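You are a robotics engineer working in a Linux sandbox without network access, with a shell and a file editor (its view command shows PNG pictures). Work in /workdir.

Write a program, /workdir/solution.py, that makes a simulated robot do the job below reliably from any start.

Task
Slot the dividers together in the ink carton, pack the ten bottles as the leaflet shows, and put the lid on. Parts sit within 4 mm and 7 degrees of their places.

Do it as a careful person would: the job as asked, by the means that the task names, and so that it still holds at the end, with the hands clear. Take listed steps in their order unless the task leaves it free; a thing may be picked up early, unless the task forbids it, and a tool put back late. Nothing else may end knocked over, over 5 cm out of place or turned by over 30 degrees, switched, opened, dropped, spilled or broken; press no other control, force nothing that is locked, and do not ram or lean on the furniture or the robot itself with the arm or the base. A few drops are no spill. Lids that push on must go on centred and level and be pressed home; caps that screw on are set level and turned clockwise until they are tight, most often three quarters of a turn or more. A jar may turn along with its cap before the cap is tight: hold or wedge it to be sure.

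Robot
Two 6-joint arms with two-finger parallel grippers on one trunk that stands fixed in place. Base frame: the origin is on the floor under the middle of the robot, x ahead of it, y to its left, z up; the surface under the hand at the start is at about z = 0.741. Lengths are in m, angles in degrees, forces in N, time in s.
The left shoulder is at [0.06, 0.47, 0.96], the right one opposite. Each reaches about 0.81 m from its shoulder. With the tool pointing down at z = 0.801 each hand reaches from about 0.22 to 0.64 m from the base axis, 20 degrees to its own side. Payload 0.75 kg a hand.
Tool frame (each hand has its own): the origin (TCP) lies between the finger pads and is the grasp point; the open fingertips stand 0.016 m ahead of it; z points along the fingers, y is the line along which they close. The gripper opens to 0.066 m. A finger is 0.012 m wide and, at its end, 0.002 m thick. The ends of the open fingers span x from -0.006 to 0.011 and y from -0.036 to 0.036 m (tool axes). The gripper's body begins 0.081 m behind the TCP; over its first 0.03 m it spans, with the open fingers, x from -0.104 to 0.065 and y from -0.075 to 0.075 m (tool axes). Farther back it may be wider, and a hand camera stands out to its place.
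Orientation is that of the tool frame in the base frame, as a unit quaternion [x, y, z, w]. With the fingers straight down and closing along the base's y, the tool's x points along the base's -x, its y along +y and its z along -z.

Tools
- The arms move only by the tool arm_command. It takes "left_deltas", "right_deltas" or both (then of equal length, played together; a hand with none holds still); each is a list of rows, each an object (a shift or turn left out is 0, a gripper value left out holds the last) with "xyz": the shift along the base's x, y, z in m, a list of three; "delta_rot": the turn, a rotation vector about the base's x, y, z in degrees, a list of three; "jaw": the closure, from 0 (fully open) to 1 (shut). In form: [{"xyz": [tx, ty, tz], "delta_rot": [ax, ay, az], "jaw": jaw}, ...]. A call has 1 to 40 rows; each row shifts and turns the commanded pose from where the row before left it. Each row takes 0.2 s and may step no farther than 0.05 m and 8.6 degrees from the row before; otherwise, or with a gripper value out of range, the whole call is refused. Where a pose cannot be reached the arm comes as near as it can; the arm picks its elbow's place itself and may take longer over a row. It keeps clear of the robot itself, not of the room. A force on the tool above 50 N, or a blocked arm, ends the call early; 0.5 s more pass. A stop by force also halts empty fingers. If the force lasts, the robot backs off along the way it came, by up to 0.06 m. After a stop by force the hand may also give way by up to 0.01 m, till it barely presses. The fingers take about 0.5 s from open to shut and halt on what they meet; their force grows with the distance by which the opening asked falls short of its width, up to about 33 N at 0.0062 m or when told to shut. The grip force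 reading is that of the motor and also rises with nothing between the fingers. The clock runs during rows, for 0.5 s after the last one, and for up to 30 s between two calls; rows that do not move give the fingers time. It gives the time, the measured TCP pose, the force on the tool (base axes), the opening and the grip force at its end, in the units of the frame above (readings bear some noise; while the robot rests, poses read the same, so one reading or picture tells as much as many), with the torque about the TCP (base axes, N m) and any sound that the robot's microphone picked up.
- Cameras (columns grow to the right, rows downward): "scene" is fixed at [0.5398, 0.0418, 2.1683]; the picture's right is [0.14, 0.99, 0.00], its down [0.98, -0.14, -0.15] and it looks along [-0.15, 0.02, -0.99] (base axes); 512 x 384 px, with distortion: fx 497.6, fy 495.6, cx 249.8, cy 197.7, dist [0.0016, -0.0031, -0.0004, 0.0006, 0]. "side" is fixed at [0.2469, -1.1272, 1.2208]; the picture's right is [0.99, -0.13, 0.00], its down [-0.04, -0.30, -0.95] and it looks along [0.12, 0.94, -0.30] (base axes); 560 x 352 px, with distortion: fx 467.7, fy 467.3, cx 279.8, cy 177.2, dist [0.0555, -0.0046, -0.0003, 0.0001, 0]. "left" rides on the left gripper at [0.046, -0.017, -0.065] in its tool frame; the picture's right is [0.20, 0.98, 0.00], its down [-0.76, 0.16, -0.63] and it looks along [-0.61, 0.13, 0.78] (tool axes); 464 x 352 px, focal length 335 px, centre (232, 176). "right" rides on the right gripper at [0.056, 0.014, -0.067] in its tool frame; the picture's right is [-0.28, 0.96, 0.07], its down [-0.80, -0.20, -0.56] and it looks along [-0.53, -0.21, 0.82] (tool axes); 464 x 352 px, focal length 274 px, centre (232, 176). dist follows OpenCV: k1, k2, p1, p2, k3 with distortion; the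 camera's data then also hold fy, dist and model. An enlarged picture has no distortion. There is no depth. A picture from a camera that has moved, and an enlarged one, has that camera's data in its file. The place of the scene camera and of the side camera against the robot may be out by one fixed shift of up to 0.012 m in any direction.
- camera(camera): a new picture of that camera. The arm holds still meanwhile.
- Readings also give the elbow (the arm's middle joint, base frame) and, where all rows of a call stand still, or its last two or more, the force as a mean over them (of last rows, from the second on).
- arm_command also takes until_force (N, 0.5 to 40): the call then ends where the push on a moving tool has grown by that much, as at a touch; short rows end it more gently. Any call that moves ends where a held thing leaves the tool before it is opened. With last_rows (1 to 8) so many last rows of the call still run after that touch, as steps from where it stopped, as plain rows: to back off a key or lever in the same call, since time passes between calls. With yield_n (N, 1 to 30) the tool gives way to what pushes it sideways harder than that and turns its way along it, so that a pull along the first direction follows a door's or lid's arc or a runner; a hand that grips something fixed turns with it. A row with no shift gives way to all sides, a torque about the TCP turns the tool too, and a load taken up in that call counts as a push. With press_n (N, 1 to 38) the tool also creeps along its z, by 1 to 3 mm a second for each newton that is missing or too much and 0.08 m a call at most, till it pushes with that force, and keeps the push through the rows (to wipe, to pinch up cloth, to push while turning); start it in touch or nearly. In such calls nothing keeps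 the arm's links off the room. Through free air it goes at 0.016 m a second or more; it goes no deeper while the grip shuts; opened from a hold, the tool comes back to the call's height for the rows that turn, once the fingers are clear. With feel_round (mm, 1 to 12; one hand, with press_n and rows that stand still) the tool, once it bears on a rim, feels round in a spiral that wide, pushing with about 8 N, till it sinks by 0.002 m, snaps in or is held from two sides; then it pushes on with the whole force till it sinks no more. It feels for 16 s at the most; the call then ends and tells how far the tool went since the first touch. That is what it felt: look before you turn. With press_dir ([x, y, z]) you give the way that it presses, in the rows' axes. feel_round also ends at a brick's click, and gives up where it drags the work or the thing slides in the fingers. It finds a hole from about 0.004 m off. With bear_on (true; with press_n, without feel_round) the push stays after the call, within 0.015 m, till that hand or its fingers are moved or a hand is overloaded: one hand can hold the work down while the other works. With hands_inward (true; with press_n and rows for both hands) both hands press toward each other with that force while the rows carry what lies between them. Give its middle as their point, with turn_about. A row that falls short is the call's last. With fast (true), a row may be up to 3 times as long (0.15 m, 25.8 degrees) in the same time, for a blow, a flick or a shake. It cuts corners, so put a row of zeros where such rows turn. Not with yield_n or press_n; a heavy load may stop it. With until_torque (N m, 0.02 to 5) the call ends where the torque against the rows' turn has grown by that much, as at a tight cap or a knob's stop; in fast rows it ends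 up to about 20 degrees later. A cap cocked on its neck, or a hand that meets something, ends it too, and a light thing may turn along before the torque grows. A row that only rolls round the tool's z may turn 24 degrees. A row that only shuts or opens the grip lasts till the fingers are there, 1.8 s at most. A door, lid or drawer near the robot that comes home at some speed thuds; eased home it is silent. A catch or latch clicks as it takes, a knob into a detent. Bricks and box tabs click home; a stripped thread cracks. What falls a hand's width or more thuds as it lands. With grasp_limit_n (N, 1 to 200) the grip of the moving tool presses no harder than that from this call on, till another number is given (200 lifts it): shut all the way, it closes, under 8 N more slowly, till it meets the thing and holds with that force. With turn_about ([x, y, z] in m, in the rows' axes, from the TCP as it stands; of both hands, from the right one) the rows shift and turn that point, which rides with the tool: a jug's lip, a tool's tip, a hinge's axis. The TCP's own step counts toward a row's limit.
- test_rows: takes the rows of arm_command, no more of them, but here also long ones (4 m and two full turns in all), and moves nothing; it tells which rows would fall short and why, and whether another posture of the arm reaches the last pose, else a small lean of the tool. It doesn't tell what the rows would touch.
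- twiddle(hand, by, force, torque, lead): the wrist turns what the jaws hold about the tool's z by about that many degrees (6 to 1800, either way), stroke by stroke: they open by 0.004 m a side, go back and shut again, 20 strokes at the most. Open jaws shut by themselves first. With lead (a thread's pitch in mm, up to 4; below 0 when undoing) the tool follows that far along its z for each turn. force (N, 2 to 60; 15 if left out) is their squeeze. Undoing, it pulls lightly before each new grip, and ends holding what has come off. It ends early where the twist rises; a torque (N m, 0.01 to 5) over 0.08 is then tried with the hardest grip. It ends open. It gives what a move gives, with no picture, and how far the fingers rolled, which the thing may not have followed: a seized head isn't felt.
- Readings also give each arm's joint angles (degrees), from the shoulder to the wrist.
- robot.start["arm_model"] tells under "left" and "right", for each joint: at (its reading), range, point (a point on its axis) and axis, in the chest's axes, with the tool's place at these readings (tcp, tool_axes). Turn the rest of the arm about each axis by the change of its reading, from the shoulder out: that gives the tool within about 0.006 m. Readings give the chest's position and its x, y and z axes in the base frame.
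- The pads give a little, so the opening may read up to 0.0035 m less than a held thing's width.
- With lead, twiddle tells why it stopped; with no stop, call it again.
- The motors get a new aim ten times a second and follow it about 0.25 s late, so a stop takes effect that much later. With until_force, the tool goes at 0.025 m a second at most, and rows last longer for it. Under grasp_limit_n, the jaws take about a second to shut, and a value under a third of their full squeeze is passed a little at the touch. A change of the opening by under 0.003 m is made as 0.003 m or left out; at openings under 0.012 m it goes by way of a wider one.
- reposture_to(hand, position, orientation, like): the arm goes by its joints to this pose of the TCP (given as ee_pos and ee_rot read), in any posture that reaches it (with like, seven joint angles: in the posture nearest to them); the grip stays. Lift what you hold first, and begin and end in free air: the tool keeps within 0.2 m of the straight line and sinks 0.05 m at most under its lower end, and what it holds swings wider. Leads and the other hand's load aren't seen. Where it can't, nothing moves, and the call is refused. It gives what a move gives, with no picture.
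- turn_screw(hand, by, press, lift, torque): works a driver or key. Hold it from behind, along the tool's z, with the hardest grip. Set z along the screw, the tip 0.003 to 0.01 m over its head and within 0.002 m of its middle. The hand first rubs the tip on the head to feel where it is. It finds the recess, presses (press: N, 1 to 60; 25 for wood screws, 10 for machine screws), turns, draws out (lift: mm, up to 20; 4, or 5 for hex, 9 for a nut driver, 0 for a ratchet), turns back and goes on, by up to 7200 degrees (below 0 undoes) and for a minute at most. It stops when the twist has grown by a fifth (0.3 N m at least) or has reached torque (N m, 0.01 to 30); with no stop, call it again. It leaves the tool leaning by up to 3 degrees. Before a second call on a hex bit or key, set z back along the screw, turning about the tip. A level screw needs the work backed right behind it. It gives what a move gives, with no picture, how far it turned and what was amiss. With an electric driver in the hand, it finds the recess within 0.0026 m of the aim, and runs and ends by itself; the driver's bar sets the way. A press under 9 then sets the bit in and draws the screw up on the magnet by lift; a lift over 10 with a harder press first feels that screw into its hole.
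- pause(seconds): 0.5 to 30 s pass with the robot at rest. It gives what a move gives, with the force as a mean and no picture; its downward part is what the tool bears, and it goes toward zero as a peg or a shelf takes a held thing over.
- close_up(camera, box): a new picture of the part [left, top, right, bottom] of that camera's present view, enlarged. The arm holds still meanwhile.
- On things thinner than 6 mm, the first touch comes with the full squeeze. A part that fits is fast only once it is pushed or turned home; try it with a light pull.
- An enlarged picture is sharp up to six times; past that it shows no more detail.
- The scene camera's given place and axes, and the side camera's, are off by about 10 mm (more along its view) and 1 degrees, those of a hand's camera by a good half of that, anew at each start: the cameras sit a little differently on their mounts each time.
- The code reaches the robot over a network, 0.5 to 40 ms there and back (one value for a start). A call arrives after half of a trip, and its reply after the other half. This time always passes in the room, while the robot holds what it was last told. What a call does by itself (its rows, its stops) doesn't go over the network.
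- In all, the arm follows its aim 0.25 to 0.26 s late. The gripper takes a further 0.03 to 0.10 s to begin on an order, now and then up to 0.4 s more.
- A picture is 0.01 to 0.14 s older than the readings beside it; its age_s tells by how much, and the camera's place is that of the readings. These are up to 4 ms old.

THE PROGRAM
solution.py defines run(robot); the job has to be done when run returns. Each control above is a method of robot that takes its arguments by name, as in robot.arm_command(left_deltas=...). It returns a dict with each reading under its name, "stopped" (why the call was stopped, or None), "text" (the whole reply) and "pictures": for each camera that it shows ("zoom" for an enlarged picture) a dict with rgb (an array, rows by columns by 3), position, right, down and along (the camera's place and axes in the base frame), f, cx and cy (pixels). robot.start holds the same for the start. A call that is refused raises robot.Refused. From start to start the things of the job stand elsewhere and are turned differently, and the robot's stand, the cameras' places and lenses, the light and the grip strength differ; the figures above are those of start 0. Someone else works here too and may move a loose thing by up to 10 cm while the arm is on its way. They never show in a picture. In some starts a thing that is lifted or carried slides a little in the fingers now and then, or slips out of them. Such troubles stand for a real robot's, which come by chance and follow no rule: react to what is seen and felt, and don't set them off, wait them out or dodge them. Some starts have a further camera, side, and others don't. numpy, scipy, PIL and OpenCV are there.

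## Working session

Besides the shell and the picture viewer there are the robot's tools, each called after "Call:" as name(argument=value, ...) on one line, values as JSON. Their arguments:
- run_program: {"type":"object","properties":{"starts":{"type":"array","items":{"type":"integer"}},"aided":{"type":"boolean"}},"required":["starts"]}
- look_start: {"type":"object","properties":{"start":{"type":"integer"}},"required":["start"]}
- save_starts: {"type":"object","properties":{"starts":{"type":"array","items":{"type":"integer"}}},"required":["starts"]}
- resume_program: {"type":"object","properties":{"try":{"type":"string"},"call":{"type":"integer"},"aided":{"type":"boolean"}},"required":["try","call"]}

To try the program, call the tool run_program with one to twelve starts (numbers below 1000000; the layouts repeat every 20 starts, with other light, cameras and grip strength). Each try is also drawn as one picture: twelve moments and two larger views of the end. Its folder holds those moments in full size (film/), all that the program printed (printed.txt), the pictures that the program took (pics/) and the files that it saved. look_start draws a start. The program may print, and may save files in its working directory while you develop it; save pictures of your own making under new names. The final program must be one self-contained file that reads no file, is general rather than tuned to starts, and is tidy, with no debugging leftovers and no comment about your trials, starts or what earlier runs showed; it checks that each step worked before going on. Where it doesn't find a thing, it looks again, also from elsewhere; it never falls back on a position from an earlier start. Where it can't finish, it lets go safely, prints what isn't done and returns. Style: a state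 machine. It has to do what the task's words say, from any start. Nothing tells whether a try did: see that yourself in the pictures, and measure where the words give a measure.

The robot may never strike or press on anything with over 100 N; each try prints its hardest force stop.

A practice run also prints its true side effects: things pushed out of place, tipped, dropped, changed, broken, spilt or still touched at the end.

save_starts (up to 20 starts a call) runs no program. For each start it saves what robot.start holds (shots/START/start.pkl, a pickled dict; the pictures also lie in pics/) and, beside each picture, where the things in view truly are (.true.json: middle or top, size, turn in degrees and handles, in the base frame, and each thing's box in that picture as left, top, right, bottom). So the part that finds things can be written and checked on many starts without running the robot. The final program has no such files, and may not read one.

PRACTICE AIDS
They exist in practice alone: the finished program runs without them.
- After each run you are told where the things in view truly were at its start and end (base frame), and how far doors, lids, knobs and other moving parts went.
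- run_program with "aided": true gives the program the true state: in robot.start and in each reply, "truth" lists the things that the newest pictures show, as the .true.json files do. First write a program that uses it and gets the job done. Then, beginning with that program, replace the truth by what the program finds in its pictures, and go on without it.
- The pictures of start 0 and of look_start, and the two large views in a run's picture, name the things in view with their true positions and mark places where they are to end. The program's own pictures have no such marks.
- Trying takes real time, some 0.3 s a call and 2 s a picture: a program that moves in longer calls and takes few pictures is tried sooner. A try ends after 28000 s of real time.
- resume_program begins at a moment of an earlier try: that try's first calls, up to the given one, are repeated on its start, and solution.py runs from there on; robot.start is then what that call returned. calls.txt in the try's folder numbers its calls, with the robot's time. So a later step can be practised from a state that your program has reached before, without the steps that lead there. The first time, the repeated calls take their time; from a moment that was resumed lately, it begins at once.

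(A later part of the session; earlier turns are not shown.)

```bash
cd /workdir && cat src/70_job* | head -450
```

```text
# --------------------------------------------------------------------------- the state machine

MOST_SETBACKS, MOST_DETOURS, MOST_TRIES = 9, 12, 9
SEEKING_PLACES = [(x, side * y) for side in (1, -1)
                  for x, y in ((0.5, 0.5), (0.3, 0.35), (0.3, 0.1), (0.55, 0.15), (0.75, 0.2))]
CALIBRATION_VIEWS = np.array([(0.24, 10, 0, 0), (0.16, 0, 0, 80), (0.16, 20, 20, -80), (0.14, 35, -20, 30),
                              (0.12, 10, -15, -130), (0.12, 30, 15, 130), (0.10, 15, 0, 0)]) * [1, DEG, DEG, DEG]
SECOND_VIEWS = np.array([(0.12, 10, 15, 60), (0.14, 20, -15, -60)]) * [1, DEG, DEG, DEG]
SWINGS = np.array([-12, 12, -24, 24, -38, 38]) * DEG
SLIPS = np.vstack([shift([0, -0.008, 0.008, 0], 0, [0, 0, 0, 0.008]), turn("y", SWINGS)])
SKEW = 17 * DEG

SEATED = spread(1, 1, 1.5, 1, 1, 0.7)
ON_EDGE = spread(1, 2, 0.3, 0.1, 0.2, 1)
HOISTED = spread(2, 2, 6, 5, 2, 2)
IN_PLACE = spread(3.8, 3.8, 3.8, 6, 6, 6)


class Job:
    """Each state is a method that does one step, checks it and returns the next state."""

    def __init__(self, robot):
        self.robot, self.world = robot, World()
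        left, right = self.arms = [Arm(robot, self.world, side) for side in ("left", "right")]
        left.partner, right.partner = right, left
        self.cameras = Cameras(robot, self.world, self.arms)
        self.planner = Planner(self.world, self.arms)
        self.inks = self.left_end = self.overview = None
        self.calibrated = self.carton_placed = self.rack_placed = False
        self.move = self.way_back = self.helper = None
        self.skew = self.tries = self.setbacks = self.detours = 0

    def run(self, state):
        while state:
            try:
                state = state()
            except (Setback, self.robot.Refused) as setback:
                print(f"Setback: {setback}.")
                self.setbacks += 1
                state = self.recover if self.setbacks <= MOST_SETBACKS else self.give_up

    # What is to be done.

    def steps(self):
        """The leaflet's steps: for each the parts that it takes and their seats in the carton."""
        world, sized = self.world, self.world.sized
        steps = [([world.long_divider], sized(0, 0, [FLOOR]))]
        for slots in (SLOTS[:2], SLOTS[2:]):
            steps.append((world.short_dividers, sized(slots, 0, FLOOR) @ turn("z", np.pi / 2)))
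        for column, ink in zip(range(2, -3, -1), np.repeat(self.inks, (2, 1, 2))):
            steps.append((world.bottles_of(ink), sized(self.left_end * column * CELL_PITCH, [-21.8, 21.8], FLOOR)))
        return steps + [([world.lid], sized(0, 0, [FLOOR + BOTTLE_HEIGHT + WALL - LID_SIZE[2]]))]

    def next_step(self):
        """The loose parts and the empty seats of the first step that is not done."""
        for parts, seats in self.steps():
            empty = [seat for seat in seats
                     if not any(part.seat is not None and norm(part.seat - seat) < 0.01 for part in parts)]
            if empty:
                return [part for part in parts if part.seat is None], np.array(empty)
        return [], []

    # Looking.

    def use(self, arm):
        for other in self.arms:
            if other not in (arm, self.helper):
                other.park()

    def sight(self, arm, thing):
        """Checks that a thing is about where it is thought to be; if need be, from other sides too."""
        world, holder = self.world, self.world.holder(thing.frame.parent) or thing
        second_looks = (self.cameras.close_look(arm, raised(thing.pose, 0.05), *view) for view in SECOND_VIEWS)
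        for picture in filter(None, itertools.chain([self.cameras.from_hand(arm)], second_looks)):
            if (world.measure_with_contents(picture, holder)[thing]
                    and (holder is not world.rack or world.slide_along(picture, thing))):
                return
        world.lose(thing)
        raise Setback(f"the {thing.name} is not where it should be")

    def survey(self):
        """Checks from above that the things on the table are still there, and looks for the others."""
        world = self.world
        self.use(None)
        self.overview = picture = self.cameras.overview()
        for thing in world.riders(world.table):
            if thing is not world.leaflet and world.measure(picture, thing, NUDGED, SHOVED) == 0:
                world.lose(thing)
        world.search(picture)
        self.inks = self.inks or world.read_leaflet(picture)
        return self.seek if self.calibrated else self.calibrate

    def calibrate(self):
        """Each hand looks at the things near it from many sides, which shows up its errors."""
        world = self.world
        for arm in self.arms:
            self.use(arm)
            things = [thing for thing in [world.carton, world.rack, world.lid] + world.bottles if thing.found]
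            things.sort(key=lambda thing: norm((thing.pose - SHOULDERS[arm.side])[:2, 3]) - thing.shape.extent)
            near, learnt = [thing for thing in things if self.planner.nearest_arm(thing) is arm] or things[:2], 0
            for thing, view in zip(itertools.cycle(near), np.tile(CALIBRATION_VIEWS, (2, 1))):
                picture = self.cameras.close_look(arm, raised(thing.pose, 0.05), *view, with_fingers=learnt < 2)
                learnt += bool(picture and world.learn_camera(picture))
                if learnt == len(CALIBRATION_VIEWS):
                    break
            if learnt < 3:
                raise Setback(f"the {arm.side} camera does not show what the scene camera shows")
        world.trace_table(self.overview)
        self.calibrated = True
        return self.seek

    def seek(self):
        """Looks with the hands' cameras for whatever the scene camera has not shown."""
        world = self.world

        def missing():
            return [thing for thing in world.things if not thing.found and thing is not world.rack]

        for x, y in SEEKING_PLACES if world.last_loss is None else [world.last_loss] + SEEKING_PLACES:
            if missing() or not self.inks:
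                arm = self.arms[int(y < 0)]
                self.use(arm)
                picture = self.cameras.close_look(arm, world.table.pose @ shift(x, y, 0.03), 0.25, 100 * (x - 0.2) * DEG)
                if picture:
                    world.search(picture)
                    self.inks = self.inks or world.read_leaflet(picture)
        if missing() or not self.inks:
            raise Setback(f"not found: {', '.join(thing.name for thing in missing()) or 'the order of the inks'}")
        return self.carry if self.is_holding() else self.choose

    # Choosing the next move.

    def choose(self):
        world, planner = self.world, self.planner
        self.dismiss_helper()
        self.move, self.tries, planner.variety = None, 0, max(self.setbacks - 1, 0)
        if self.detours > MOST_DETOURS:
            return self.give_up
        if not self.carton_placed:
            return self.choose_work_place
        if world.long_divider.seat is None:
            self.left_end = np.sign(world.carton.pose[:2, 0] @ [0.3, 1])
        parts, seats = self.next_step()
        if not len(seats):
            return self.finish
        if not parts:
            raise Setback("the bottles on the table are not those of the leaflet")
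        if parts == world.short_dividers:
            return self.choose_first_short
        self.move = (cheapest(planner.best_move(part, world.carton.frame, seats) for part in parts)
                     or planner.detour(parts, world.carton.pose @ seats))
        if not self.move:
            raise Setback(f"no {parts[0].name} is within reach")
        return self.inspect

    def choose_work_place(self):
        """Before it is packed, the carton is put where both hands can work in it."""
        world, planner = self.world, self.planner
        place, in_the_way = planner.work_place()
        if not in_the_way and np.allclose(place, world.carton.local):
            self.carton_placed = True
            return self.choose
        self.move = (planner.move_aside(in_the_way[0], reserved=place) if in_the_way
                     else planner.best_move(world.carton, world.table, place[None])
                     or planner.detour([world.carton], place[None]))
        if not self.move:
            raise Setback("the carton cannot be brought within reach")
        return self.inspect

    def choose_first_short(self):
        """Until a short divider crosses it, the slightest jolt topples the long one; so both hands work."""
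        planner = self.planner
        moves = [planner.best_move(part, self.world.carton.frame, seat[None],
                                   surcharge=lambda move: min(planner.steadying(move)[0], 100))
                 for part, seat in itertools.product(*self.next_step())]
        self.move = cheapest(moves)
        if not self.move:
            raise Setback("no short divider is within reach")
        return self.steady if self.move.cost < 100 else self.inspect

    def steady(self):
        """The other hand sets its fingers close on both sides of the long divider."""
        divider, helper = self.world.long_divider, self.move.arm.partner
        _, grip = self.planner.steadying(self.move)
        self.use(helper)
        helper.travel(divider.pose @ grip @ shift(z=-APPROACH), gap=FULL_GAP, rest=1)
        self.sight(helper, divider)
        self.helper = helper
        helper.reach(self.planner.stance(divider) @ grip, 0.028)
        helper.set_gap(0.007)
        return self.inspect

    def dismiss_helper(self):
        helper, self.helper = self.helper, None
        if helper:
            helper.set_gap(0.024)
            helper.withdraw()

    # Taking a thing up.

    def grasp_pose(self):
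        return self.planner.stance(self.move.thing) @ self.move.symmetry @ self.move.grip

    def inspect(self):
        """Looks at the thing from just before the grasp, as it may have been moved."""
        arm, thing, planned = self.move.arm, self.move.thing, self.grasp_pose()
        self.use(arm)
        arm.travel(planned @ shift(z=-APPROACH), gap=FULL_GAP, rest=1)
        self.sight(arm, thing)
        if norm((self.grasp_pose() - planned)[:3, 3]) > 0.01:
            self.detours += 1
            return self.choose
        return self.pull_rack if thing.frame.parent is self.world.rack.frame and not self.rack_placed else self.grasp

    def pull_rack(self):
        """A rack that stands right by the robot's body is drawn out a little, by the divider in it."""
        move, arm, rack, pull = self.move, self.move.arm, self.world.rack, self.planner.rack_pull()
        self.rack_placed = True
        if not pull.any():
            return self.grasp
        arm.reach(self.grasp_pose(), move.handling.opening)
        arm.set_gap(0.006)
        start, play = arm.pose, 0.005 * unit(pull)
        arm.go(shift(*pull + play) @ arm.intent, pace=0.006)
        arm.go(shift(*-play) @ arm.intent, pace=0.003)
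        rack.put(self.world.table, shift(*step_between(start, arm.pose)[:2]) @ rack.local, SPOTTED)
        arm.set_gap(move.handling.opening)
        arm.withdraw()
        return self.choose

    def grasp(self):
        move, goal = self.move, self.grasp_pose()
        lean = (move.thing.pose @ move.symmetry @ move.grip - goal)[:3, 3]
        move.arm.reach(shift(*lean) @ goal, move.handling.opening)
        if norm(lean) > 1.5 * MM:
            move.arm.settle(goal, tolerance=1 * MM, tries=3)
        base = move.thing.frame.parent
        self.way_back = move._replace(base=base, place=inv(base.pose) @ goal @ inv(move.grip), seat=None)
        self.grip()
        return self.take_up

    def grip(self):
        """Shuts the fingers; the thing then rides with the hand, squared up between the pads."""
        move = self.move
        move.arm.set_gap(0, move.handling.force)
        if move.arm.gap > move.handling.width + 3 * MM:
            raise Setback(f"the fingers have met something thicker than the {move.thing.name}")
        move.thing.put(move.arm.tool, inv(move.grip), move.handling.play, move.grip)
        self.feel_load()

    def take_up(self):
        """Lifts the thing. A divider that sticks in its slot would take the rack along."""
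        arm, rack, origin = self.move.arm, self.world.rack, self.way_back.base.pose @ self.way_back.place
        arm.go(raised(arm.intent, 0.022), pace=0.008, touching=True)
        self.feel_load()
        if self.way_back.base is rack.frame:
            self.world.measure(self.cameras.from_hand(arm), rack, NUDGED, HOISTED)
            if (inv(rack.pose) @ origin)[2, 3] < (RACK_FLOOR - 7) * MM:
                arm.go(origin @ self.move.grip, pace=0.005, touching=True)
                self.let_go()
                self.world.lose(rack)
                raise Setback("the rack came up with the divider")
        arm.go(raised(origin @ self.move.grip, CARRYING_HEIGHT))
        return self.carry

    def is_holding(self):
        move = self.move
        return move is not None and move.thing.frame.parent is move.arm.tool and move.arm.gap > move.handling.width / 4

    def feel_load(self):
        if not self.is_holding():
            raise Setback(f"the {self.move.thing.name} is not in the fingers")

    def look_at_load(self):
        """Finds out how the thing sits in the fingers, as it may have slid or swung between them.

        Of the carton, the hand that holds it sees too little for that.
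        """
        move, world = self.move, self.world
        self.feel_load()
        if move.thing is world.carton:
            return None
        picture, places = self.cameras.from_hand(move.arm), SLIPS @ inv(move.grip)
        if move.thing is world.lid:
            handle = world.sized(z=HANDLE_HEIGHT)
            places = np.vstack([places, inv(move.grip) @ handle @ turn("x", SWINGS) @ inv(handle)])
        if world.measure_afresh(picture, move.thing, move.arm.tool, places, 0.08, move.handling.play, move.grip) == 0:
            raise Setback(f"the {move.thing.name} does not sit in the fingers as it should")
        return picture

    # Putting a thing in its place.

    def holder(self):
        """What the held thing is to go into; None if it goes onto the table."""
        return self.world.holder(self.move.base)

    def stands_alone(self):
        """Whether the held thing is to stand on its edge without any support."""
        return self.move.thing is self.world.long_divider and self.holder() is self.world.carton

    def target(self):
        """Where the held thing is to go. At the rim it gives way to the dividers that border its seat."""
        move, offset = self.move, np.zeros(3)
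        top = (move.place @ self.world.sized(z=CARD_HEIGHT))[:, 3]
        for divider in self.world.dividers:
            frame = divider.frame
            if divider.seat is not None and frame.parent is move.base and abs(inv(frame.nominal)[1] @ top) < 0.03:
                offset += frame.nominal[:3, 1] * ((inv(frame.nominal) - inv(frame.local))[1] @ top) / 2
        offset *= ramp((move.thing.pose - move.base.pose)[2, 3], 0.02, 0.05) * (move.thing is not self.world.lid)
        return move.base.pose @ shift(*offset) @ move.place @ turn("z", self.skew)

    def place_pose(self, lift=0.0):
        """The tool pose that has the held thing so far above its place."""
        return raised(self.target() @ inv(self.move.thing.local), lift)

    def lift(self):
        return self.move.thing.pose[2, 3] - self.target()[2, 3]

    def entry(self):
        """The lift at which the held thing meets its holder's rim."""
        return self.holder().shape.height * self.world.scale - self.move.place[2, 3] if self.holder() else 0.0

    def is_in_place(self, tolerance):
        miss = to_step(inv(self.move.base.pose @ self.move.place) @ self.move.thing.pose)
        return np.all(np.abs(miss * [1, 1, 1, 1, 1, self.move.thing not in self.world.bottles]) < tolerance)

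    def look_at_holder(self, picture):
        holder = self.holder()
        if holder and self.world.measure_with_contents(picture, holder)[holder] == 0:
            raise Setback(f"the {holder.name} is not where it was")

    def watch(self, with_holder=True):
        """The other hand's camera sees the load and its holder in one picture."""
        watcher = self.move.arm.partner
        picture = (self.cameras.from_hand(watcher) if self.helper or not with_holder
                   else self.cameras.close_look(watcher, raised(self.target(), self.entry()), 0.17, 50 * DEG))
        if picture and with_holder:
            self.look_at_holder(picture)
        if picture:
            self.world.measure(picture, self.move.thing, SEATED)

    def centre(self, tries):
        self.move.arm.settle(self.place_pose(), self.move.thing.local[:3, 3], tries=tries)

    def carry(self):
        """The long divider is brought in askew, which leaves its ends much more room at the rim."""
        arm, height, self.skew = self.move.arm, CARRYING_HEIGHT - self.move.place[2, 3], 0.0
        self.feel_load()
        if self.stands_alone():
            self.skew = min((-SKEW, SKEW), key=lambda skew: arm.strain(
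                raised(self.target() @ turn("z", skew) @ self.move.grip, height)))
        arm.travel(self.place_pose(height))
        return self.align

    def align(self):
        """Brings the load to just above the rim. The lid hides the carton from the hand that holds it."""
        move, is_lid = self.move, self.move.thing is self.world.lid
        self.look_at_load()
        if is_lid:
            self.watch()
        move.arm.go(self.place_pose(self.entry() + 0.034), pace=0.01)
        move.arm.go(self.place_pose(self.entry() + 0.017), pace=0.007, rest=1)
        picture = self.look_at_load()
        if not is_lid:
            self.look_at_holder(picture)
        if is_lid or self.tries > 1:
            self.watch(with_holder=not is_lid)
            self.use(move.arm)
        move.arm.go(self.place_pose(self.entry() + 0.006), pace=0.005)
        if self.holder():
            self.centre(1 if self.skew else 6)
        return self.lower

    def lower(self):
        """Goes down in short steps, steering back over the place. Where it gains nothing, it wiggles."""
        move, entry = self.move, self.entry()
        is_long = self.stands_alone()
        bottom = raised(move.arm.intent, (self.place_pose() - move.arm.intent)[2, 3])
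        aim, trim, stuck = self.lift(), np.zeros(2), False
        while self.lift() > (entry - 0.02 if self.skew else 2.5 * MM if stuck or is_long else 1.2 * MM):
            before = self.lift()
            at_rim = before > entry - 0.008
            if stuck and before - aim > (0.009 if at_rim else 0.011 + 0.002 * min(self.tries, 5)):
                return self.back_off if at_rim or self.tries % 3 == 2 else self.ease
            aim = min(aim - 0.002, max(before - (0.006 if at_rim or stuck else 0.011), 0.0005))
            goal = move.arm.swayed(raised(bottom, aim), trim)
            if stuck and self.holder() and before - aim > 0.006:
                move.arm.wiggle(goal)
            else:
                move.arm.go(goal, pace=0.003 if at_rim else 0.005, touching=True)
            self.feel_load()
            trim = np.clip(trim + 0.4 * (self.target() - move.thing.pose)[:2, 3], -4 * MM, 4 * MM)
            stuck = before - self.lift() < 0.3 * (before - aim)
        return self.straighten if self.skew else self.stand_up if is_long else self.release

    def straighten(self):
        """Turned straight inside the carton, the long divider brings the two into line by its ends."""
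        for self.skew in (0.5 * self.skew, 0.0):
            self.move.arm.go(self.place_pose(self.lift()), touching=True, rest=1)
            self.look_at_holder(self.look_at_load())
        self.centre(3)
        return self.lower

    def count_try(self):
        self.tries += 1
        if self.tries > MOST_TRIES:
            raise Setback(f"the {self.move.thing.name} does not go in")

    def ease(self):
        """Parts that have wedged one another come free when the push is taken off."""
        self.count_try()
        wedged = self.lift()
        for rise in (0.006, 0.012, 0.018):
            if self.lift() < wedged + 0.003:
                self.move.arm.go(self.place_pose(wedged + rise), pace=0.005, touching=True, rest=1)
        self.world.measure_with_contents(self.look_at_load(), self.holder())
        self.move.arm.go(self.place_pose(self.lift()), touching=True)
        return self.lower

    def back_off(self):
        self.move.arm.go(self.place_pose(self.entry() + 0.045), pace=0.01)
        self.count_try()
        return self.carry

    def stand_up(self):
        """The long divider stands on its edge only if it is let go without any load on it.

        The fingers stay close on both sides until it is seen to stand.
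        """
        move, world = self.move, self.world
        arm, divider = move.arm, move.thing
        arm.relax()
        arm.set_gap(0, force=1, rest=3)
        arm.set_gap(0.014, force=1, rest=6)
        divider.put(move.base, move.place, ON_EDGE)
        seen = world.measure_with_contents(self.cameras.from_hand(arm), world.carton)[divider]
        stands_free = seen and abs((inv(arm.pose) @ divider.pose @ move.grip)[1, 3]) < 2.2 * MM
        if stands_free and self.is_in_place(spread(6, 1.5 + 0.2 * self.tries, 2, 2.5, 1, 0.8 + 0.1 * self.tries)):
            return self.release
        self.grip()
        arm.go(self.place_pose(0.025), pace=0.01, touching=True, rest=1)
        self.count_try()
        self.look_at_load()
        arm.go(self.place_pose(0.014), pace=0.005)
        self.centre(3)
        return self.lower

    def release(self):
```

```bash
cd /workdir && cat src/70_job* | tail -n +451
```

```text
        move = self.move
        arm, thing = move.arm, move.thing
        if thing is self.world.lid and self.is_holding():
            arm.go(self.place_pose(-0.012), pace=0.004, touching=True)
            if self.lift() < -0.006:
                raise Setback("there is nothing under the lid")
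            arm.go(self.place_pose(), pace=0.004, touching=True)
        arm.set_gap(move.handling.opening)
        if self.holder():
            thing.put(move.base, move.place, ON_EDGE if self.stands_alone() else SEATED)
        else:
            anchor = self.world.bottle_side if thing.is_lying else IDENTITY
            thing.put(move.base, on_ground(thing.pose @ anchor) @ inv(anchor), 2 * NUDGED + KNOWN, anchor)
        arm.withdraw()
        return self.verify

    def verify(self):
        move, world = self.move, self.world
        self.sight(move.arm, move.thing)
        if move.thing in world.short_dividers and all(divider.seat is None for divider in world.short_dividers):
            self.sight(move.arm, world.long_divider)
        if move.seat is None:
            self.detours += 1
            self.carton_placed |= move.thing is world.carton
        elif self.is_in_place(IN_PLACE):
            move.thing.seat, self.setbacks, self.detours = move.seat, 0, 0
        else:
            raise Setback(f"the {move.thing.name} does not sit right")
        return self.choose

    # After a setback, and at the end.

    def let_go(self):
        self.move.arm.set_gap(self.move.handling.opening)
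        self.world.lose(self.move.thing)
        self.move.arm.withdraw()

    def put_back(self):
        """Returns the held thing to where it was taken from, so that it can be taken anew."""
        self.move, self.tries = self.way_back, 0
        return self.survey

    def recover(self):
        """Gets the working hand clear, so that everything can be looked at again."""
        move = self.move
        if self.is_holding():
            move.arm.rise()
            return self.put_back if self.setbacks % 3 == 0 or self.tries > MOST_TRIES else self.survey
        if move and move.thing.frame.parent is move.arm.tool:
            if self.is_in_place(spread(5, 5, 70, 10, 10, 10)):
                return self.release
            self.world.lose(move.thing)
        if move:
            move.arm.set_gap(max(move.arm.gap + 0.006, move.handling.opening))
            move.arm.rise()
        self.dismiss_helper()
        return self.survey

    def carry_back(self):
        if self.is_holding():
            self.move, self.skew = self.way_back, 0.0
            self.move.arm.rise()
            self.move.arm.travel(self.place_pose(CARRYING_HEIGHT))

    def set_down(self):
        if self.is_holding():
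            self.move.arm.touch_down()
            self.let_go()

    def give_up(self):
        """Puts down what is in the hand and takes the hands away, as far as each of that can be done."""
        leaving = [step for arm in self.arms for step in (arm.rise, arm.park)]
        for step in [self.carry_back, self.set_down, self.dismiss_helper] + leaving:
            try:
                step()
            except (Setback, self.robot.Refused) as setback:
                print(f"Setback: {setback}.")
        return self.report

    def finish(self):
        self.use(None)
        return self.report

    def report(self):
        world = self.world
        left = [part.name for part in world.dividers + world.bottles + [world.lid] if part.seat is None]
        print(f"Not done, not in place: {', '.join(left)}." if left else "The carton is packed and its lid is on.")


def run(robot):
    job = Job(robot)
    job.run(job.survey)
```

```bash
cd /workdir && cat src/30_vision*
```

```text
# -------------------------------------------------------------------------------------- vision

RANDOM = np.random.default_rng(0)
HALF_HIDDEN_MATCH, SURE_MATCH = 0.36, 0.58
GOOD_RESEMBLANCE = 0.3

Guess = namedtuple("Guess", "resemblance pose scale")
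Match = namedtuple("Match", "pose scale info pull quality count")


class Picture:
    """An undistorted picture, the camera's frame, and which pixels the robot leaves clear."""

    def __init__(self, shot, frame):
        self.frame, self.f = frame, shot["f"]
        self.centre = np.array([shot["cx"], shot["cy"]]) - 0.5
        self.rgb = cv2.GaussianBlur(np.asarray(shot["rgb"], np.float32), (0, 0), 0.6)
        self.clear = np.pad(np.ones(np.subtract(self.rgb.shape[:2], 6), np.uint8), 3)
        self.colours = None

    def project(self, points):
        """Pixels of points that are given in the camera's frame."""
        return self.centre + self.f * points[..., :2] / np.maximum(points[..., 2:], 1e-4)

    def lookup(self, layer, pixels):
        column, row = np.moveaxis(np.rint(pixels).astype(int), -1, 0)
        return layer[row.clip(0, layer.shape[0] - 1), column.clip(0, layer.shape[1] - 1)]

    def cover(self, points, margin):
        """Marks the convex hull of these points of the base frame as hidden."""
        points = carry(inv(self.frame.pose), points)
        points = (points[points[:, 2] > 2 * MM, None] + margin * radials(6)).reshape(-1, 3)
        if len(points):
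            cv2.fillConvexPoly(self.clear, cv2.convexHull(self.project(points).astype(np.int32)), 0)

    def classify(self, table_height):
        """Rates each pixel for each colour of the job, taking the table's own colour as the reference."""
        smooth = np.log(cv2.GaussianBlur(self.rgb, (0, 0), 0.8) + 6)
        spots = np.column_stack(grid(np.arange(0.3, 0.6, 0.01), np.arange(-0.55, 0.6, 0.01), table_height))
        pixels = self.project(carry(inv(self.frame.pose), spots))
        samples = self.lookup(smooth, pixels)[self.lookup(self.clear, pixels) > 0]
        if len(samples) < 50:
            samples = smooth[self.clear > 0][::20]
        greenness = samples[:, 1] - samples[:, 0]
        red, green, blue = np.moveaxis(smooth - np.median(samples[greenness >= np.median(greenness)], axis=0), 2, 0)
        redness, blueness = smooth[..., 0] - smooth[..., 1], smooth[..., 2] - smooth[..., 1]
        warmth = redness - blueness
        grey = ramp(np.abs(warmth), 0.42, 0.28)
        rating = {
            "red": ramp(redness + 0.5 * np.minimum(blueness, 0), 0.3, 0.5),
            "blue": ramp(blueness, 0.2, 0.35) * ramp(warmth, -0.25, -0.45),
            "black": grey * ramp(red - green, 0.05, 0.13) * ramp(green, 0.3, 0.05),
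            "white": grey * ramp(red - green, 0.04, 0.1) * ramp(np.minimum(red, blue + 0.1), 0.1, 0.25),
            "table": (ramp(red - green, 0.13, 0.06) * ramp(np.abs(blue - green), 0.2, 0.1)
                      * ramp(green, -1.2, -0.8))}
        rating["brown"] = (ramp(red - green, 0.15, 0.3) * ramp(warmth, 0.1, 0.25) * (1 - rating["red"])
                           * (1 - rating["white"] * ramp(green, 0.2, 0.4)))
        self.colours = {name: np.where(self.clear, layer, 0.3).astype(np.float32)
                        for name, layer in rating.items()}

    def resemblance(self, shape, poses):
        """How well the colours speak for the shape at each of these poses; 1 at best."""
        poses, total = inv(self.frame.pose) @ poses, 0
        for colour, weight, pairs in shape.probes:
            seen = [self.lookup(self.colours[colour], self.project(carry(poses, points)))
                    for points in pairs]
            total = total + weight * np.minimum(*seen).mean(axis=-1)
        return total

    def edges_across(self, pixels, normals, signs, reach):
        """The clearest edges within reach along each normal: their offsets and strengths (n, k)."""
        steps = np.arange(-reach - 1, reach + 1.5, 0.5)
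        strip = 0
        for aside in (-1.2, 0, 1.2):
            spots = (pixels + aside * normals[:, ::-1] * [1, -1])[:, None] + steps[:, None] * normals[:, None]
            strip = strip + cv2.remap(self.rgb, spots.astype(np.float32), None, cv2.INTER_CUBIC) / 3
        slope = strip[:, 2:] - strip[:, :-2]
        size = norm(slope, axis=2)
        before, here, after = size[:, :-2], size[:, 1:-1], size[:, 2:]
        contrast = here / (strip[:, 2:-2].mean(axis=2) + 40)
        strength = contrast ** 2 / (contrast ** 2 + 0.04 ** 2) * (here > before) * (here >= after)
        strength *= np.where(slope[:, 1:-1] @ [1, -0.4, 0] * signs[:, None] < 0, 0.3, 1)
        strength *= self.lookup(self.clear, spots[:, 2:-2])
        strength *= np.sqrt(here / (cv2.dilate(here, np.ones((1, 13), np.uint8)) + 1e-6))
        offsets = steps[2:-2] + 0.25 * (before - after) / np.minimum(before - 2 * here + after, -1e-6)
        best = np.argsort(-strength, axis=1)[:, :3 + reach // 5]
        return np.take_along_axis(offsets, best, 1).clip(-99, 99), np.take_along_axis(strength, best, 1)


class Outline:
    """The edge points of a shape that a picture should show, and how they move with the shape."""

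    def __init__(self, picture, shape, pose, scale, others):
        camera = picture.frame.pose
        seen = inv(camera) @ pose
        points, tangent, face, other_face, lit, radius = np.split(shape.edges, [3, 6, 9, 12, 13], axis=1)
        to_eye = inv(seen)[:3, 3] / scale - points
        across = np.cross(tangent, to_eye)
        nearness = radius / np.maximum(norm(across, axis=1, keepdims=True), 1e-6)
        points = points + radius * (np.sqrt(np.maximum(1 - nearness ** 2, 0)) * unit(across)
                                    + nearness * np.cross(unit(across), tangent))
        facing = np.maximum(np.sum(face * to_eye, axis=1), np.sum(other_face * to_eye, axis=1))
        spots = carry(seen, scale * points)
        keep = np.flatnonzero((facing > 0) & (np.abs(nearness[:, 0]) < 0.8) & (spots[:, 2] > 0.02)
                              & (norm(across, axis=1) > 0.2 * norm(to_eye, axis=1))
                              & (picture.lookup(picture.clear, picture.project(spots)) > 0))
        keep = keep[~hidden_by([], shape.drums, inv(seen)[:3, 3] / scale, points[keep], -0.3 * MM)]
        for other_shape, other_pose in others:
            if len(keep):
                back = inv(other_pose)
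                keep = keep[~hidden_by(other_shape.boxes, other_shape.drums, (back @ camera)[:3, 3],
                                       carry(back @ pose, scale * points[keep]), 1.2 * MM)]
        points, spots, turned = points[keep], spots[keep], seen[:3, :3]
        self.pixels = picture.project(spots)
        self.per_metre = picture.f / spots[:, 2]
        plane = np.cross(spots, tangent[keep] @ turned.T)
        plane /= np.maximum(norm(plane[:, :2], axis=1, keepdims=True), 1e-12)
        self.normals = plane[:, :2]
        gradient = self.per_metre[:, None] * plane @ turned
        self.jacobian = np.column_stack([gradient, np.cross(scale * points, gradient),
                                         np.sum(points * gradient, axis=1)])
        self.signs = (-np.sign(np.sum(gradient * other_face[keep], axis=1)) * lit[keep, 0]
                      * (np.sum(face * to_eye, axis=1)[keep] > 0))


def closest_edges(offsets, strengths, expected, width):
    """For each outline point, the offset of the edge that suits it best, and how well it does."""
    suits = strengths * np.exp(-0.5 * ((offsets - expected[:, None]) / width[:, None]) ** 2)
    rows, best = np.arange(len(suits)), suits.argmax(axis=1)
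    return offsets[rows, best], suits[rows, best]


def anneal(score, count, first=600, later=150, rounds=9):
    """Maximises score(guesses, width) over vectors of standard normal unknowns, coarse to fine."""
    guesses = np.vstack([np.zeros(count), 1.2 * RANDOM.standard_normal((first, count))])
    for width in 0.5 * 0.65 ** np.arange(rounds):
        elite = guesses[np.argsort(-score(guesses, width))[:12]]
        parents = elite[RANDOM.integers(12, size=(3, later))]
        guesses = np.vstack([elite, parents[0] + 0.5 * (parents[1] - parents[2])
                             + 0.6 * width * RANDOM.standard_normal((later, count))])
    return elite[0]


def match_outline(picture, shape, pose, scale, cov, others):
    """Fits a shape to a picture's edges; cov is the doubt about its pose (as own step) and scale.

    Returns a Match, or None if too little of the shape is in view.
    """
    root, guess = root_of(cov), np.zeros(7)
    for first in (True, False, False):
        step = root @ guess
        outline = Outline(picture, shape, pose @ to_pose(step), scale + step[6], others)
        count = len(outline.pixels)
        if count < 25:
            return None
        moves = outline.jacobian @ root
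        doubt = norm(moves, axis=1)
        noise = np.hypot(0.35, 0.15 * MM * outline.per_metre)
        reach = int(np.clip(3 * np.percentile(doubt, 90), 4, 50)) if first else 5
        offsets, strengths = picture.edges_across(outline.pixels, outline.normals, outline.signs, reach)
        offsets += (moves @ guess)[:, None]
        if first:
            few = slice(None, None, 1 + count // 160)

            def score(guesses, width):
                miss = offsets[few] - (guesses @ moves[few].T)[..., None]
                suits = strengths[few] / (1 + (miss / np.hypot(2 * noise, 0.5 * width * doubt)[few, None]) ** 2)
                return suits.max(axis=2).mean(axis=1) - 0.004 * np.sum(guesses ** 2, axis=1)

            guess = anneal(score, 7, *((600, 150) if reach > 5 else (60, 30, 4)))
        for width in (4, 3, 2, 2):
            found, suits = closest_edges(offsets, strengths, moves @ guess, width * noise)
            weights = suits / noise ** 2 / (2 + count / 30)
            guess = np.linalg.solve(moves.T * weights @ moves + np.eye(7), moves.T @ (weights * found))
    weighted = outline.jacobian.T * weights
    step = root @ guess
    return Match(pose @ to_pose(step), scale + step[6], weighted @ outline.jacobian,
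                 weighted @ (found - moves @ guess), suits.mean(), count)


def likely_poses(picture, shape, table, scale, yaws, count, scale_doubt=0.0):
    """The most promising distinct Guesses at where on the table a shape stands, best first."""
    pitch = 0.006 if len(yaws) == 1 else 0.015
    places = table @ shift(*grid(np.arange(0.12, 0.92, pitch), np.arange(-0.8, 0.85, pitch)))
    colour, _, pairs = shape.probes[0]
    tops = picture.project(carry(inv(picture.frame.pose) @ places, pairs[1, ::3]))
    places = places[np.mean(picture.lookup(picture.colours[colour], tops) > 0.5, axis=1) > 0.1]
    if not len(places):
        return []
    scores = np.array([picture.resemblance(shape, places @ turn("z", yaw) @ stretch(scale)) for yaw in yaws])
    poses, scores = places @ turn("z", yaws[scores.argmax(axis=0)]), scores.max(axis=0)
    sigma, found = np.array([pitch, pitch, 6 * DEG * (len(yaws) > 1), scale_doubt]), []
    while len(found) < count and scores.max() > 0.1:
        seed = poses[scores.argmax()]

        def guess(unknowns):
            x, y, yaw, growth = (unknowns * sigma).T
            pose = seed @ shift(x, y) @ turn("z", yaw)
            return Guess(picture.resemblance(shape, pose @ stretch(scale + growth)), pose, scale + growth)

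        found.append(guess(anneal(lambda unknowns, _: guess(unknowns).resemblance, 4, 300, 100, 7)))
        scores[norm(poses[:, :2, 3] - seed[:2, 3], axis=1) < 4.5 * pitch] = 0
    return sorted(found, key=lambda entry: -entry.resemblance)


def stitch(whole, tiles):
    """One large shot out of enlarged tiles, each brought to the brightness of the whole view."""
    zoom = tiles[0]["f"] / whole["f"]
    rough = cv2.resize(np.asarray(whole["rgb"], np.float32), None, fx=zoom, fy=zoom)
    large = {"rgb": rough.copy(), "f": tiles[0]["f"], "cx": zoom * whole["cx"], "cy": zoom * whole["cy"]}
    for tile in tiles:
        k = large["f"] / tile["f"]
        warp = np.array([[k, 0, large["cx"] - 0.5 - k * (tile["cx"] - 0.5)],
                         [0, k, large["cy"] - 0.5 - k * (tile["cy"] - 0.5)]])
        rgb = np.asarray(tile["rgb"], np.float32)
        inner = np.pad(np.ones(np.subtract(rgb.shape[:2], 4), np.uint8), 2)
        inside = cv2.warpAffine(inner, warp, rough.shape[1::-1], flags=cv2.INTER_NEAREST) > 0
        pixels = cv2.warpAffine(rgb, warp, rough.shape[1::-1], flags=cv2.INTER_CUBIC)[inside].clip(min=0)
        large["rgb"][inside] = pixels * rough[inside].mean(axis=0) / pixels.mean(axis=0)
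    return large
```

```bash
cd /workdir && cat src/40_world*
```

```text
# ----------------------------------------------------------------------------------- the world

KNOWN = spread(0.01, 0.01, 0.01, 0.01, 0.01, 0.01)
SPOTTED = spread(5, 5, 0.1, 0.02, 0.02, 2.5)
ANYWHERE = spread(200, 200, 0.1, 0.02, 0.02, 30)
IN_RACK = spread(10, 0.5, 0.3, 0.5, 0.2, 0.4)
NUDGED = spread(1.5, 1.5, 0, 0, 0, 0.8)
SHOVED = spread(7, 7, 0, 0, 0, 4)
JOGGED = spread(0.6, 0.5, 0.1, 1, 0.1, 0.7)
JOGGED_UPRIGHT = spread(0.6, 0.7, 0.1, 0.02, 0.05, 0.7)


class Thing:
    """A thing of the job. Its frame rides with the table, the rack, the carton or a hand.

    The anchor is where that frame lies in the thing: at its foot, under its side or in the grip.
    """

    def __init__(self, world, name, shape, frame=None):
        self.world, self.name, self.shape = world, name, shape
        self.frame = frame or Frame(world.belief, world.table, IDENTITY, KNOWN)
        self.own_scale = 1.0 if shape in (LEAFLET, OPEN_FINGERS) else None
        self.anchor, self.found, self.seat = IDENTITY, False, None

    def put(self, parent, local, sigma, anchor=IDENTITY):
        self.frame.put(parent, local @ anchor, sigma)
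        self.anchor = anchor

    @property
    def local(self):
        return self.frame.local @ inv(self.anchor)

    @property
    def pose(self):
        return self.frame.pose @ inv(self.anchor)

    @property
    def is_lying(self):
        return tilt_of(self.pose) > 60 * DEG

    @property
    def scale(self):
        return self.own_scale or self.world.scale


class World:
    """Finds the things in pictures and keeps their estimate up to date."""

    def __init__(self):
        self.belief = Belief()
        self.size_span = self.belief.add([0.03])
        self.table = Frame(self.belief, None, shift(z=0.741), spread(0, 0, 8, 0, 0, 0))
        self.table_edge = self.last_loss = None
        self.leaflet, self.carton = Thing(self, "leaflet", LEAFLET), Thing(self, "carton", CARTON)
        self.lid, self.rack = Thing(self, "lid", LID), Thing(self, "rack", RACK)
        self.long_divider = Thing(self, "long divider", LONG_DIVIDER)
        self.short_dividers = [Thing(self, "short divider", SHORT_DIVIDER) for _ in SLOTS]
        self.dividers = [self.long_divider] + self.short_dividers
        self.bottles = [Thing(self, "bottle", None) for _ in range(10)]
        self.things = [self.carton, self.lid, self.rack] + self.dividers + self.bottles + [self.leaflet]

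    @property
    def scale(self):
        return 0.985 + self.belief.mean[self.size_span][0]

    def sized(self, x=0.0, y=0.0, z=0.0):
        """A shift that is given in the shapes' millimetres."""
        return shift(*(np.multiply(value, MM * self.scale) for value in (x, y, z)))

    @property
    def bottle_side(self):
        """The anchor of a bottle that lies on the table."""
        return self.sized(BODY_RADIUS, 0, np.mean(LABEL_HEIGHTS)) @ turn("y", -np.pi / 2)

    def solids(self, *apart_from):
        return [(thing.shape, thing.pose @ stretch(thing.scale))
                for thing in self.things if thing.found and thing not in apart_from]

    def distance(self, points, solids, far=0.1):
        """How far points are from the nearest of the solids, up to a limit."""
        nearest = np.full(points.shape[:-1], far)
        for shape, pose in solids:
            near = np.hypot(points[..., 0] - pose[0, 3], points[..., 1] - pose[1, 3]) < shape.extent + far
            if near.any():
                nearest[near] = np.minimum(nearest[near], distance_to(shape, carry(inv(pose), points[near])))
        return nearest

    def riders(self, frame):
        return [thing for thing in self.things if thing.found and thing.frame.parent is frame]

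    def bottles_of(self, ink):
        return [bottle for bottle in self.bottles if bottle.found and bottle.shape is BOTTLES[ink]]

    def holder(self, frame):
        """The carton or the rack, if this is its frame."""
        return next((holder for holder in (self.carton, self.rack) if frame is holder.frame), None)

    # Following things that have been found.

    def relation(self, picture, thing):
        """The Jacobian of a thing's own step against the camera, and of its scale."""
        jacobian = np.zeros((7, len(self.belief.mean)))
        jacobian[:6] = own_steps(thing.pose, thing.frame.linearise()[1] - picture.frame.linearise()[1])
        jacobian[6, self.size_span] = thing.own_scale is None
        return jacobian

    def match(self, picture, thing, restarts=0):
        """The best Match of a thing. While it is a mediocre one, the fit is restarted from elsewhere."""
        jacobian = self.relation(picture, thing)
        cov, others = jacobian @ self.belief.cov @ jacobian.T, self.solids(thing)
        best = match_outline(picture, thing.shape, thing.pose, thing.scale, cov, others)
        for step in 0.7 * RANDOM.standard_normal((restarts, 7)) @ root_of(cov).T:
            if best and best.quality < thing.shape.least_match + 0.2:
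                match = match_outline(picture, thing.shape, thing.pose @ to_pose(step), thing.scale, cov, others)
                if match and match.quality > best.quality + 0.04:
                    best = match
        return best

    def absorb(self, picture, thing, match):
        seen = inv(picture.frame.pose) @ match.pose

        def model():
            miss = to_step(inv(picture.frame.pose @ seen) @ thing.pose)
            return np.r_[miss, thing.scale - match.scale], self.relation(picture, thing)

        self.belief.absorb(model, match.info, match.pull)

    def measure(self, picture, thing, *doubts, restarts=2):
        """The quality of a thing's match where it is thought to be: 0 if it is not there, None if out of sight.

        The doubts, smallest first, are how far it may have moved since it was last seen. A larger
        one is taken only where it explains the picture clearly better.
        """
        cov, best, bar = self.belief.cov, None, thing.shape.least_match
        for doubt in doubts or [KNOWN]:
            self.belief.cov = cov.copy()
            thing.frame.loosen(doubt)
            match = self.match(picture, thing, restarts)
            if match and match.quality >= bar:
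                best, bar = (match, self.belief.cov), match.quality + 0.08
            bar = max(bar, SURE_MATCH)
            if match is None or bar > 0.88:
                break
        self.belief.cov = best[1] if best else cov
        if best:
            self.absorb(picture, thing, best[0])
        return best[0].quality if best else None if match is None else 0

    def measure_with_contents(self, picture, holder):
        """Measures a thing on the table and what stands in it; gives the outcome for each."""
        seen = {holder: self.measure(picture, holder, NUDGED, SHOVED)}
        for thing in self.riders(holder.frame):
            doubt = JOGGED_UPRIGHT if thing is self.long_divider and holder is self.carton else JOGGED
            seen[thing] = self.measure(picture, thing, *([doubt] if seen[holder] == 0 else [doubt, 4 * doubt]))
        return seen

    def measure_afresh(self, picture, thing, parent, places, margin, sigma, anchor=IDENTITY):
        """Puts a thing near that one of the places on a parent frame which the picture bears out best.

        A later place must do better by the margin. If none fits, the thing is left at the first.
        Gives what measure gives.
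        """
        best, bar = None, thing.shape.least_match
        for place in places:
            thing.put(parent, place, sigma, anchor)
            match = self.match(picture, thing)
            if match and match.quality >= bar:
                best, bar = (match, place), match.quality + margin
            if bar > 0.95:
                break
        thing.put(parent, best[1] if best else places[0], sigma, anchor)
        if best:
            self.absorb(picture, thing, best[0])
        return best[0].quality if best else None if match is None else 0

    def slide_along(self, picture, divider):
        """Finds how far along its slot a divider stands; its long edges would fit anywhere."""
        places = divider.local @ shift(np.array([0, -7, 7, -14, 14, -21, 21]) * MM)
        return self.measure_afresh(picture, divider, self.rack.frame, places, 0.02, np.minimum(IN_RACK, 5 * JOGGED))

    def learn_camera(self, picture):
        """Corrects a hand's camera by the things near it, provided that they agree on where it is."""
        def distance(thing):
            return norm((thing.pose - picture.frame.pose)[:3, 3]) - thing.shape.extent

        picture.classify(self.table.pose[2, 3])
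        near = sorted((thing for thing in self.things if thing.found and len(thing.shape.edges)
                       and distance(thing) < 0.4), key=distance)
        belief = self.belief
        outcomes = [(SURE_MATCH, belief.mean, belief.cov)]
        for attempt in range(8):
            belief.mean, belief.cov = outcomes[0][1].copy(), outcomes[0][2].copy()
            self.align(picture)
            qualities = [self.measure(picture, thing) for thing in near]
            agreement = np.mean([SURE_MATCH] + [quality for quality in qualities if quality is not None])
            outcomes.append((agreement, belief.mean, belief.cov))
            if agreement > 0.74 - 0.02 * attempt:
                break
            RANDOM.shuffle(near)
        agreement, belief.mean, belief.cov = max(outcomes, key=lambda outcome: outcome[0])
        return agreement > SURE_MATCH

    def align(self, picture):
        """Brings a camera that may be several degrees off into line, by the things' colours."""
        camera, twists = picture.frame.linearise()
        jacobian = own_steps(camera, twists)
        root, solids = root_of(jacobian @ self.belief.cov @ jacobian.T), self.solids()

        def score(guesses, _):
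            undo = camera @ inv(to_pose(guesses @ root.T)) @ inv(camera)
            return sum(picture.resemblance(shape, undo @ pose) * (1 if len(shape.drums) else 3)
                       for shape, pose in solids) - 0.02 * np.sum(guesses ** 2, axis=1)

        best = camera @ to_pose(root @ anneal(score, 6, 2500, 200, 12))

        def model():
            pose, twists = picture.frame.linearise()
            return to_step(inv(best) @ pose), own_steps(pose, twists)

        moves = [own_steps(shift(x, y, 0.3), np.eye(6))[:2] for x, y, _ in 0.08 * radials(3)]
        self.belief.absorb(model, sum(move.T @ move for move in moves) / (6 * MM) ** 2, np.zeros(6))

    # Finding things.

    def is_plausible(self, guess):
        return guess.resemblance >= GOOD_RESEMBLANCE and self.inside_table(guess.pose[:2, 3]) > -0.08

    def is_taken(self, pose, *apart_from):
        """Whether something that has been found already stands at this place."""
        return any(distance_to(shape, (inv(other) @ raised(pose, 2 * MM))[:3, 3]) < 8 * MM
                   for shape, other in self.solids(*apart_from))

    def try_out(self, picture, thing, pose, parent, sigma, anchor=IDENTITY):
        """The Match of a thing whose anchor is supposed to be near this pose, if its edges bear that out."""
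        thing.put(parent, inv(parent.pose) @ pose @ inv(anchor), sigma, anchor)
        match = self.match(picture, thing)
        return match if match and match.quality >= (HALF_HIDDEN_MATCH if thing is self.rack else SURE_MATCH) else None

    def lose(self, thing):
        """Forgets a thing, so that it is looked for anew. What is packed stays with the carton."""
        thing.found, thing.seat, self.last_loss = False, None, thing.pose[:2, 3]
        thing.put(self.table, on_ground(thing.pose), KNOWN)
        if thing is self.rack:
            for divider in self.riders(thing.frame):
                self.lose(divider)

    def stand(self, picture, thing, match, anchor=IDENTITY):
        """Enters a thing that has been found on the table."""
        thing.put(self.table, on_ground(match.pose @ anchor) @ inv(anchor), ANYWHERE, anchor)
        self.absorb(picture, thing, match)
        thing.found = True

    def search(self, picture):
        """Looks through a picture for all things that have not been found."""
        picture.classify(self.table.pose[2, 3])
        if self.table_edge is None:
            self.trace_table(picture)
        if not self.leaflet.found:
            self.search_leaflet(picture)
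        for thing in (self.lid, self.carton, self.rack):
            if not thing.found:
                self.search_block(picture, thing)
        self.search_bottles(picture)
        missing = [divider for divider in self.dividers if not divider.found]
        if self.rack.found and missing:
            for divider in missing:
                self.search_rack(picture, divider)
            if len(missing) > 1 and not self.riders(self.rack.frame):
                self.lose(self.rack)

    def search_leaflet(self, picture):
        guesses = [guess for scale in (0.88, 0.96, 1.04) for guess in
                   likely_poses(picture, LEAFLET, self.table.pose, scale, np.arange(-35, 36, 7) * DEG, 2, 0.05)]
        best = max(guesses, key=lambda guess: guess.resemblance, default=None)
        if best and best.resemblance > 0.55:
            self.leaflet.own_scale, info = float(best.scale), np.diag([1e5, 1e5, 0, 0, 0, 1e4, 0])
            self.stand(picture, self.leaflet, Match(best.pose, best.scale, info, np.zeros(7), best.resemblance, 0))

    def search_block(self, picture, thing):
        yaws, riders, tried = yaw_of(thing.pose) + np.arange(-85, 90, 10) * DEG, self.riders(thing.frame), []
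        for guess in likely_poses(picture, thing.shape, self.table.pose, self.scale, yaws, 12):
            if self.is_plausible(guess) and not self.is_taken(guess.pose, *riders):
                for thing.shape in (FULL_RACK, RACK) if thing is self.rack else (thing.shape,):
                    match = self.try_out(picture, thing, guess.pose, self.table, SPOTTED)
                    if match:
                        tried.append((guess.resemblance + 2 * match.quality, match))
        if tried:
            self.stand(picture, thing, max(tried, key=lambda entry: entry[0])[1])
        else:
            thing.put(self.table, shift(-1) @ turn("z", yaws.mean()), KNOWN)

    def bottle_guesses(self, picture, ink):
        """Guesses at where a bottle stands or lies, each with the bottle's anchor."""
        standing = likely_poses(picture, BOTTLES[ink], self.table.pose, self.scale, np.zeros(1), 14)
        lying = likely_poses(picture, FALLEN_BOTTLES[ink], self.table.pose, self.scale, np.arange(0, 360, 15) * DEG, 40)
        return ([(guess, IDENTITY) for guess in standing]
                + [(guess._replace(pose=pose), self.bottle_side) for guess in lying for pose in guess.pose @ HALF_TURNS])

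    def search_bottles(self, picture):
        def missing(ink):
            return next((bottle for bottle in self.bottles
                         if not bottle.found and bottle.name in ("bottle", f"{ink} bottle")), None)

        tried = []
        for ink in filter(missing, INKS):
            missing(ink).shape = BOTTLES[ink]
            for guess, anchor in self.bottle_guesses(picture, ink):
                if self.is_plausible(guess) and not self.is_taken(guess.pose):
                    match = self.try_out(picture, missing(ink), guess.pose, self.table, SPOTTED * [1, 1, 1, 1, 1, 3], anchor)
                    if match:
                        tried.append((guess.resemblance + 2 * match.quality, ink, anchor, picture.frame.pose, match))
        for _, ink, anchor, camera, match in sorted(tried, key=lambda entry: -entry[0]):
            bottle, match = missing(ink), match._replace(pose=picture.frame.pose @ inv(camera) @ match.pose)
            if bottle and not self.is_taken(match.pose @ anchor):
                bottle.name, bottle.shape = f"{ink} bottle", BOTTLES[ink]
                self.stand(picture, bottle, match, anchor)

    def search_rack(self, picture, divider):
        slots = [slot for slot in self.rack.pose @ self.sized(0, RACK_SLOTS, RACK_FLOOR)
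                 if all(abs((inv(slot) @ other.pose)[1, 3]) > 0.01 for other in self.riders(self.rack.frame))]
        tried = [(self.try_out(picture, divider, pose, self.rack.frame, IN_RACK), pose)
                 for slot in slots for pose in slot @ turn("x", np.array([0, -5, 5]) * DEG)]
        tried = [entry for entry in tried if entry[0]]
        if tried:
            match, pose = max(tried, key=lambda entry: entry[0].quality - tilt_of(entry[1]))
            divider.put(self.rack.frame, inv(self.rack.pose) @ pose, IN_RACK)
            self.absorb(picture, divider, match)
            self.slide_along(picture, divider)
            divider.found = True

    def trace_table(self, picture):
        """Notes how far the table's top reaches."""
        x, y = np.meshgrid(np.arange(0.1, 0.8, 0.004), np.arange(-0.7, 0.7, 0.004))
        spots = carry(inv(picture.frame.pose) @ self.table.pose, np.stack([x, y, 0 * x], axis=-1))
        bare = (picture.lookup(picture.colours["table"], picture.project(spots)) > 0.6).astype(np.uint8)
        labels = cv2.connectedComponents(cv2.morphologyEx(bare, cv2.MORPH_OPEN, np.ones((7, 7))))[1]
        largest = labels == 1 + np.bincount(labels.ravel(), minlength=2)[1:].argmax()
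        if largest.any():
            self.table_edge = cv2.convexHull(np.column_stack([x[largest], y[largest]]).astype(np.float32))[:, 0]

    def inside_table(self, points):
        """How far inside the table's edge the points lie."""
        inward = unit(np.roll(self.table_edge, -1, axis=0) - self.table_edge)[:, ::-1] * [-1, 1]
        return np.min(points[..., :2] @ inward.T - np.sum(inward * self.table_edge, axis=1), axis=-1)

    def read_leaflet(self, picture):
        """The inks of the leaflet's three bottle steps in their order, or None if not legible."""
        def sample(*patch):
            points = carry(inv(picture.frame.pose) @ self.leaflet.pose,
                           on_leaflet(*patch, 20) * MM * self.leaflet.scale)
            pixels = picture.project(points)
            return np.log(picture.lookup(picture.rgb, pixels) + 6), picture.lookup(picture.clear, pixels) > 0

        paper, clear = sample(-210, 210, 10, 280)
        if not self.leaflet.found or clear.sum() < 40:
            return None
        paper, shown = np.percentile(paper[clear], 70, axis=0), []
        for patch in ((122, 157, 232, 264), (-172, -148, 136, 170), (-51, -12, 129, 166)):
            tone, clear = sample(*patch)
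            red, green, blue = (tone - paper).T
            inks = (red - green > 0.5, blue - red > 0.4, (green < -0.9) & (np.abs(red - blue) < 0.25))
            shown.append(np.mean(np.array(inks) & clear, axis=1))
        ranked = sorted((-np.array(shown)[range(3), order].sum(), order)
                        for order in itertools.permutations(range(3)))
        return [INKS[k] for k in ranked[0][1]] if ranked[1][0] - ranked[0][0] > 0.15 else None
```

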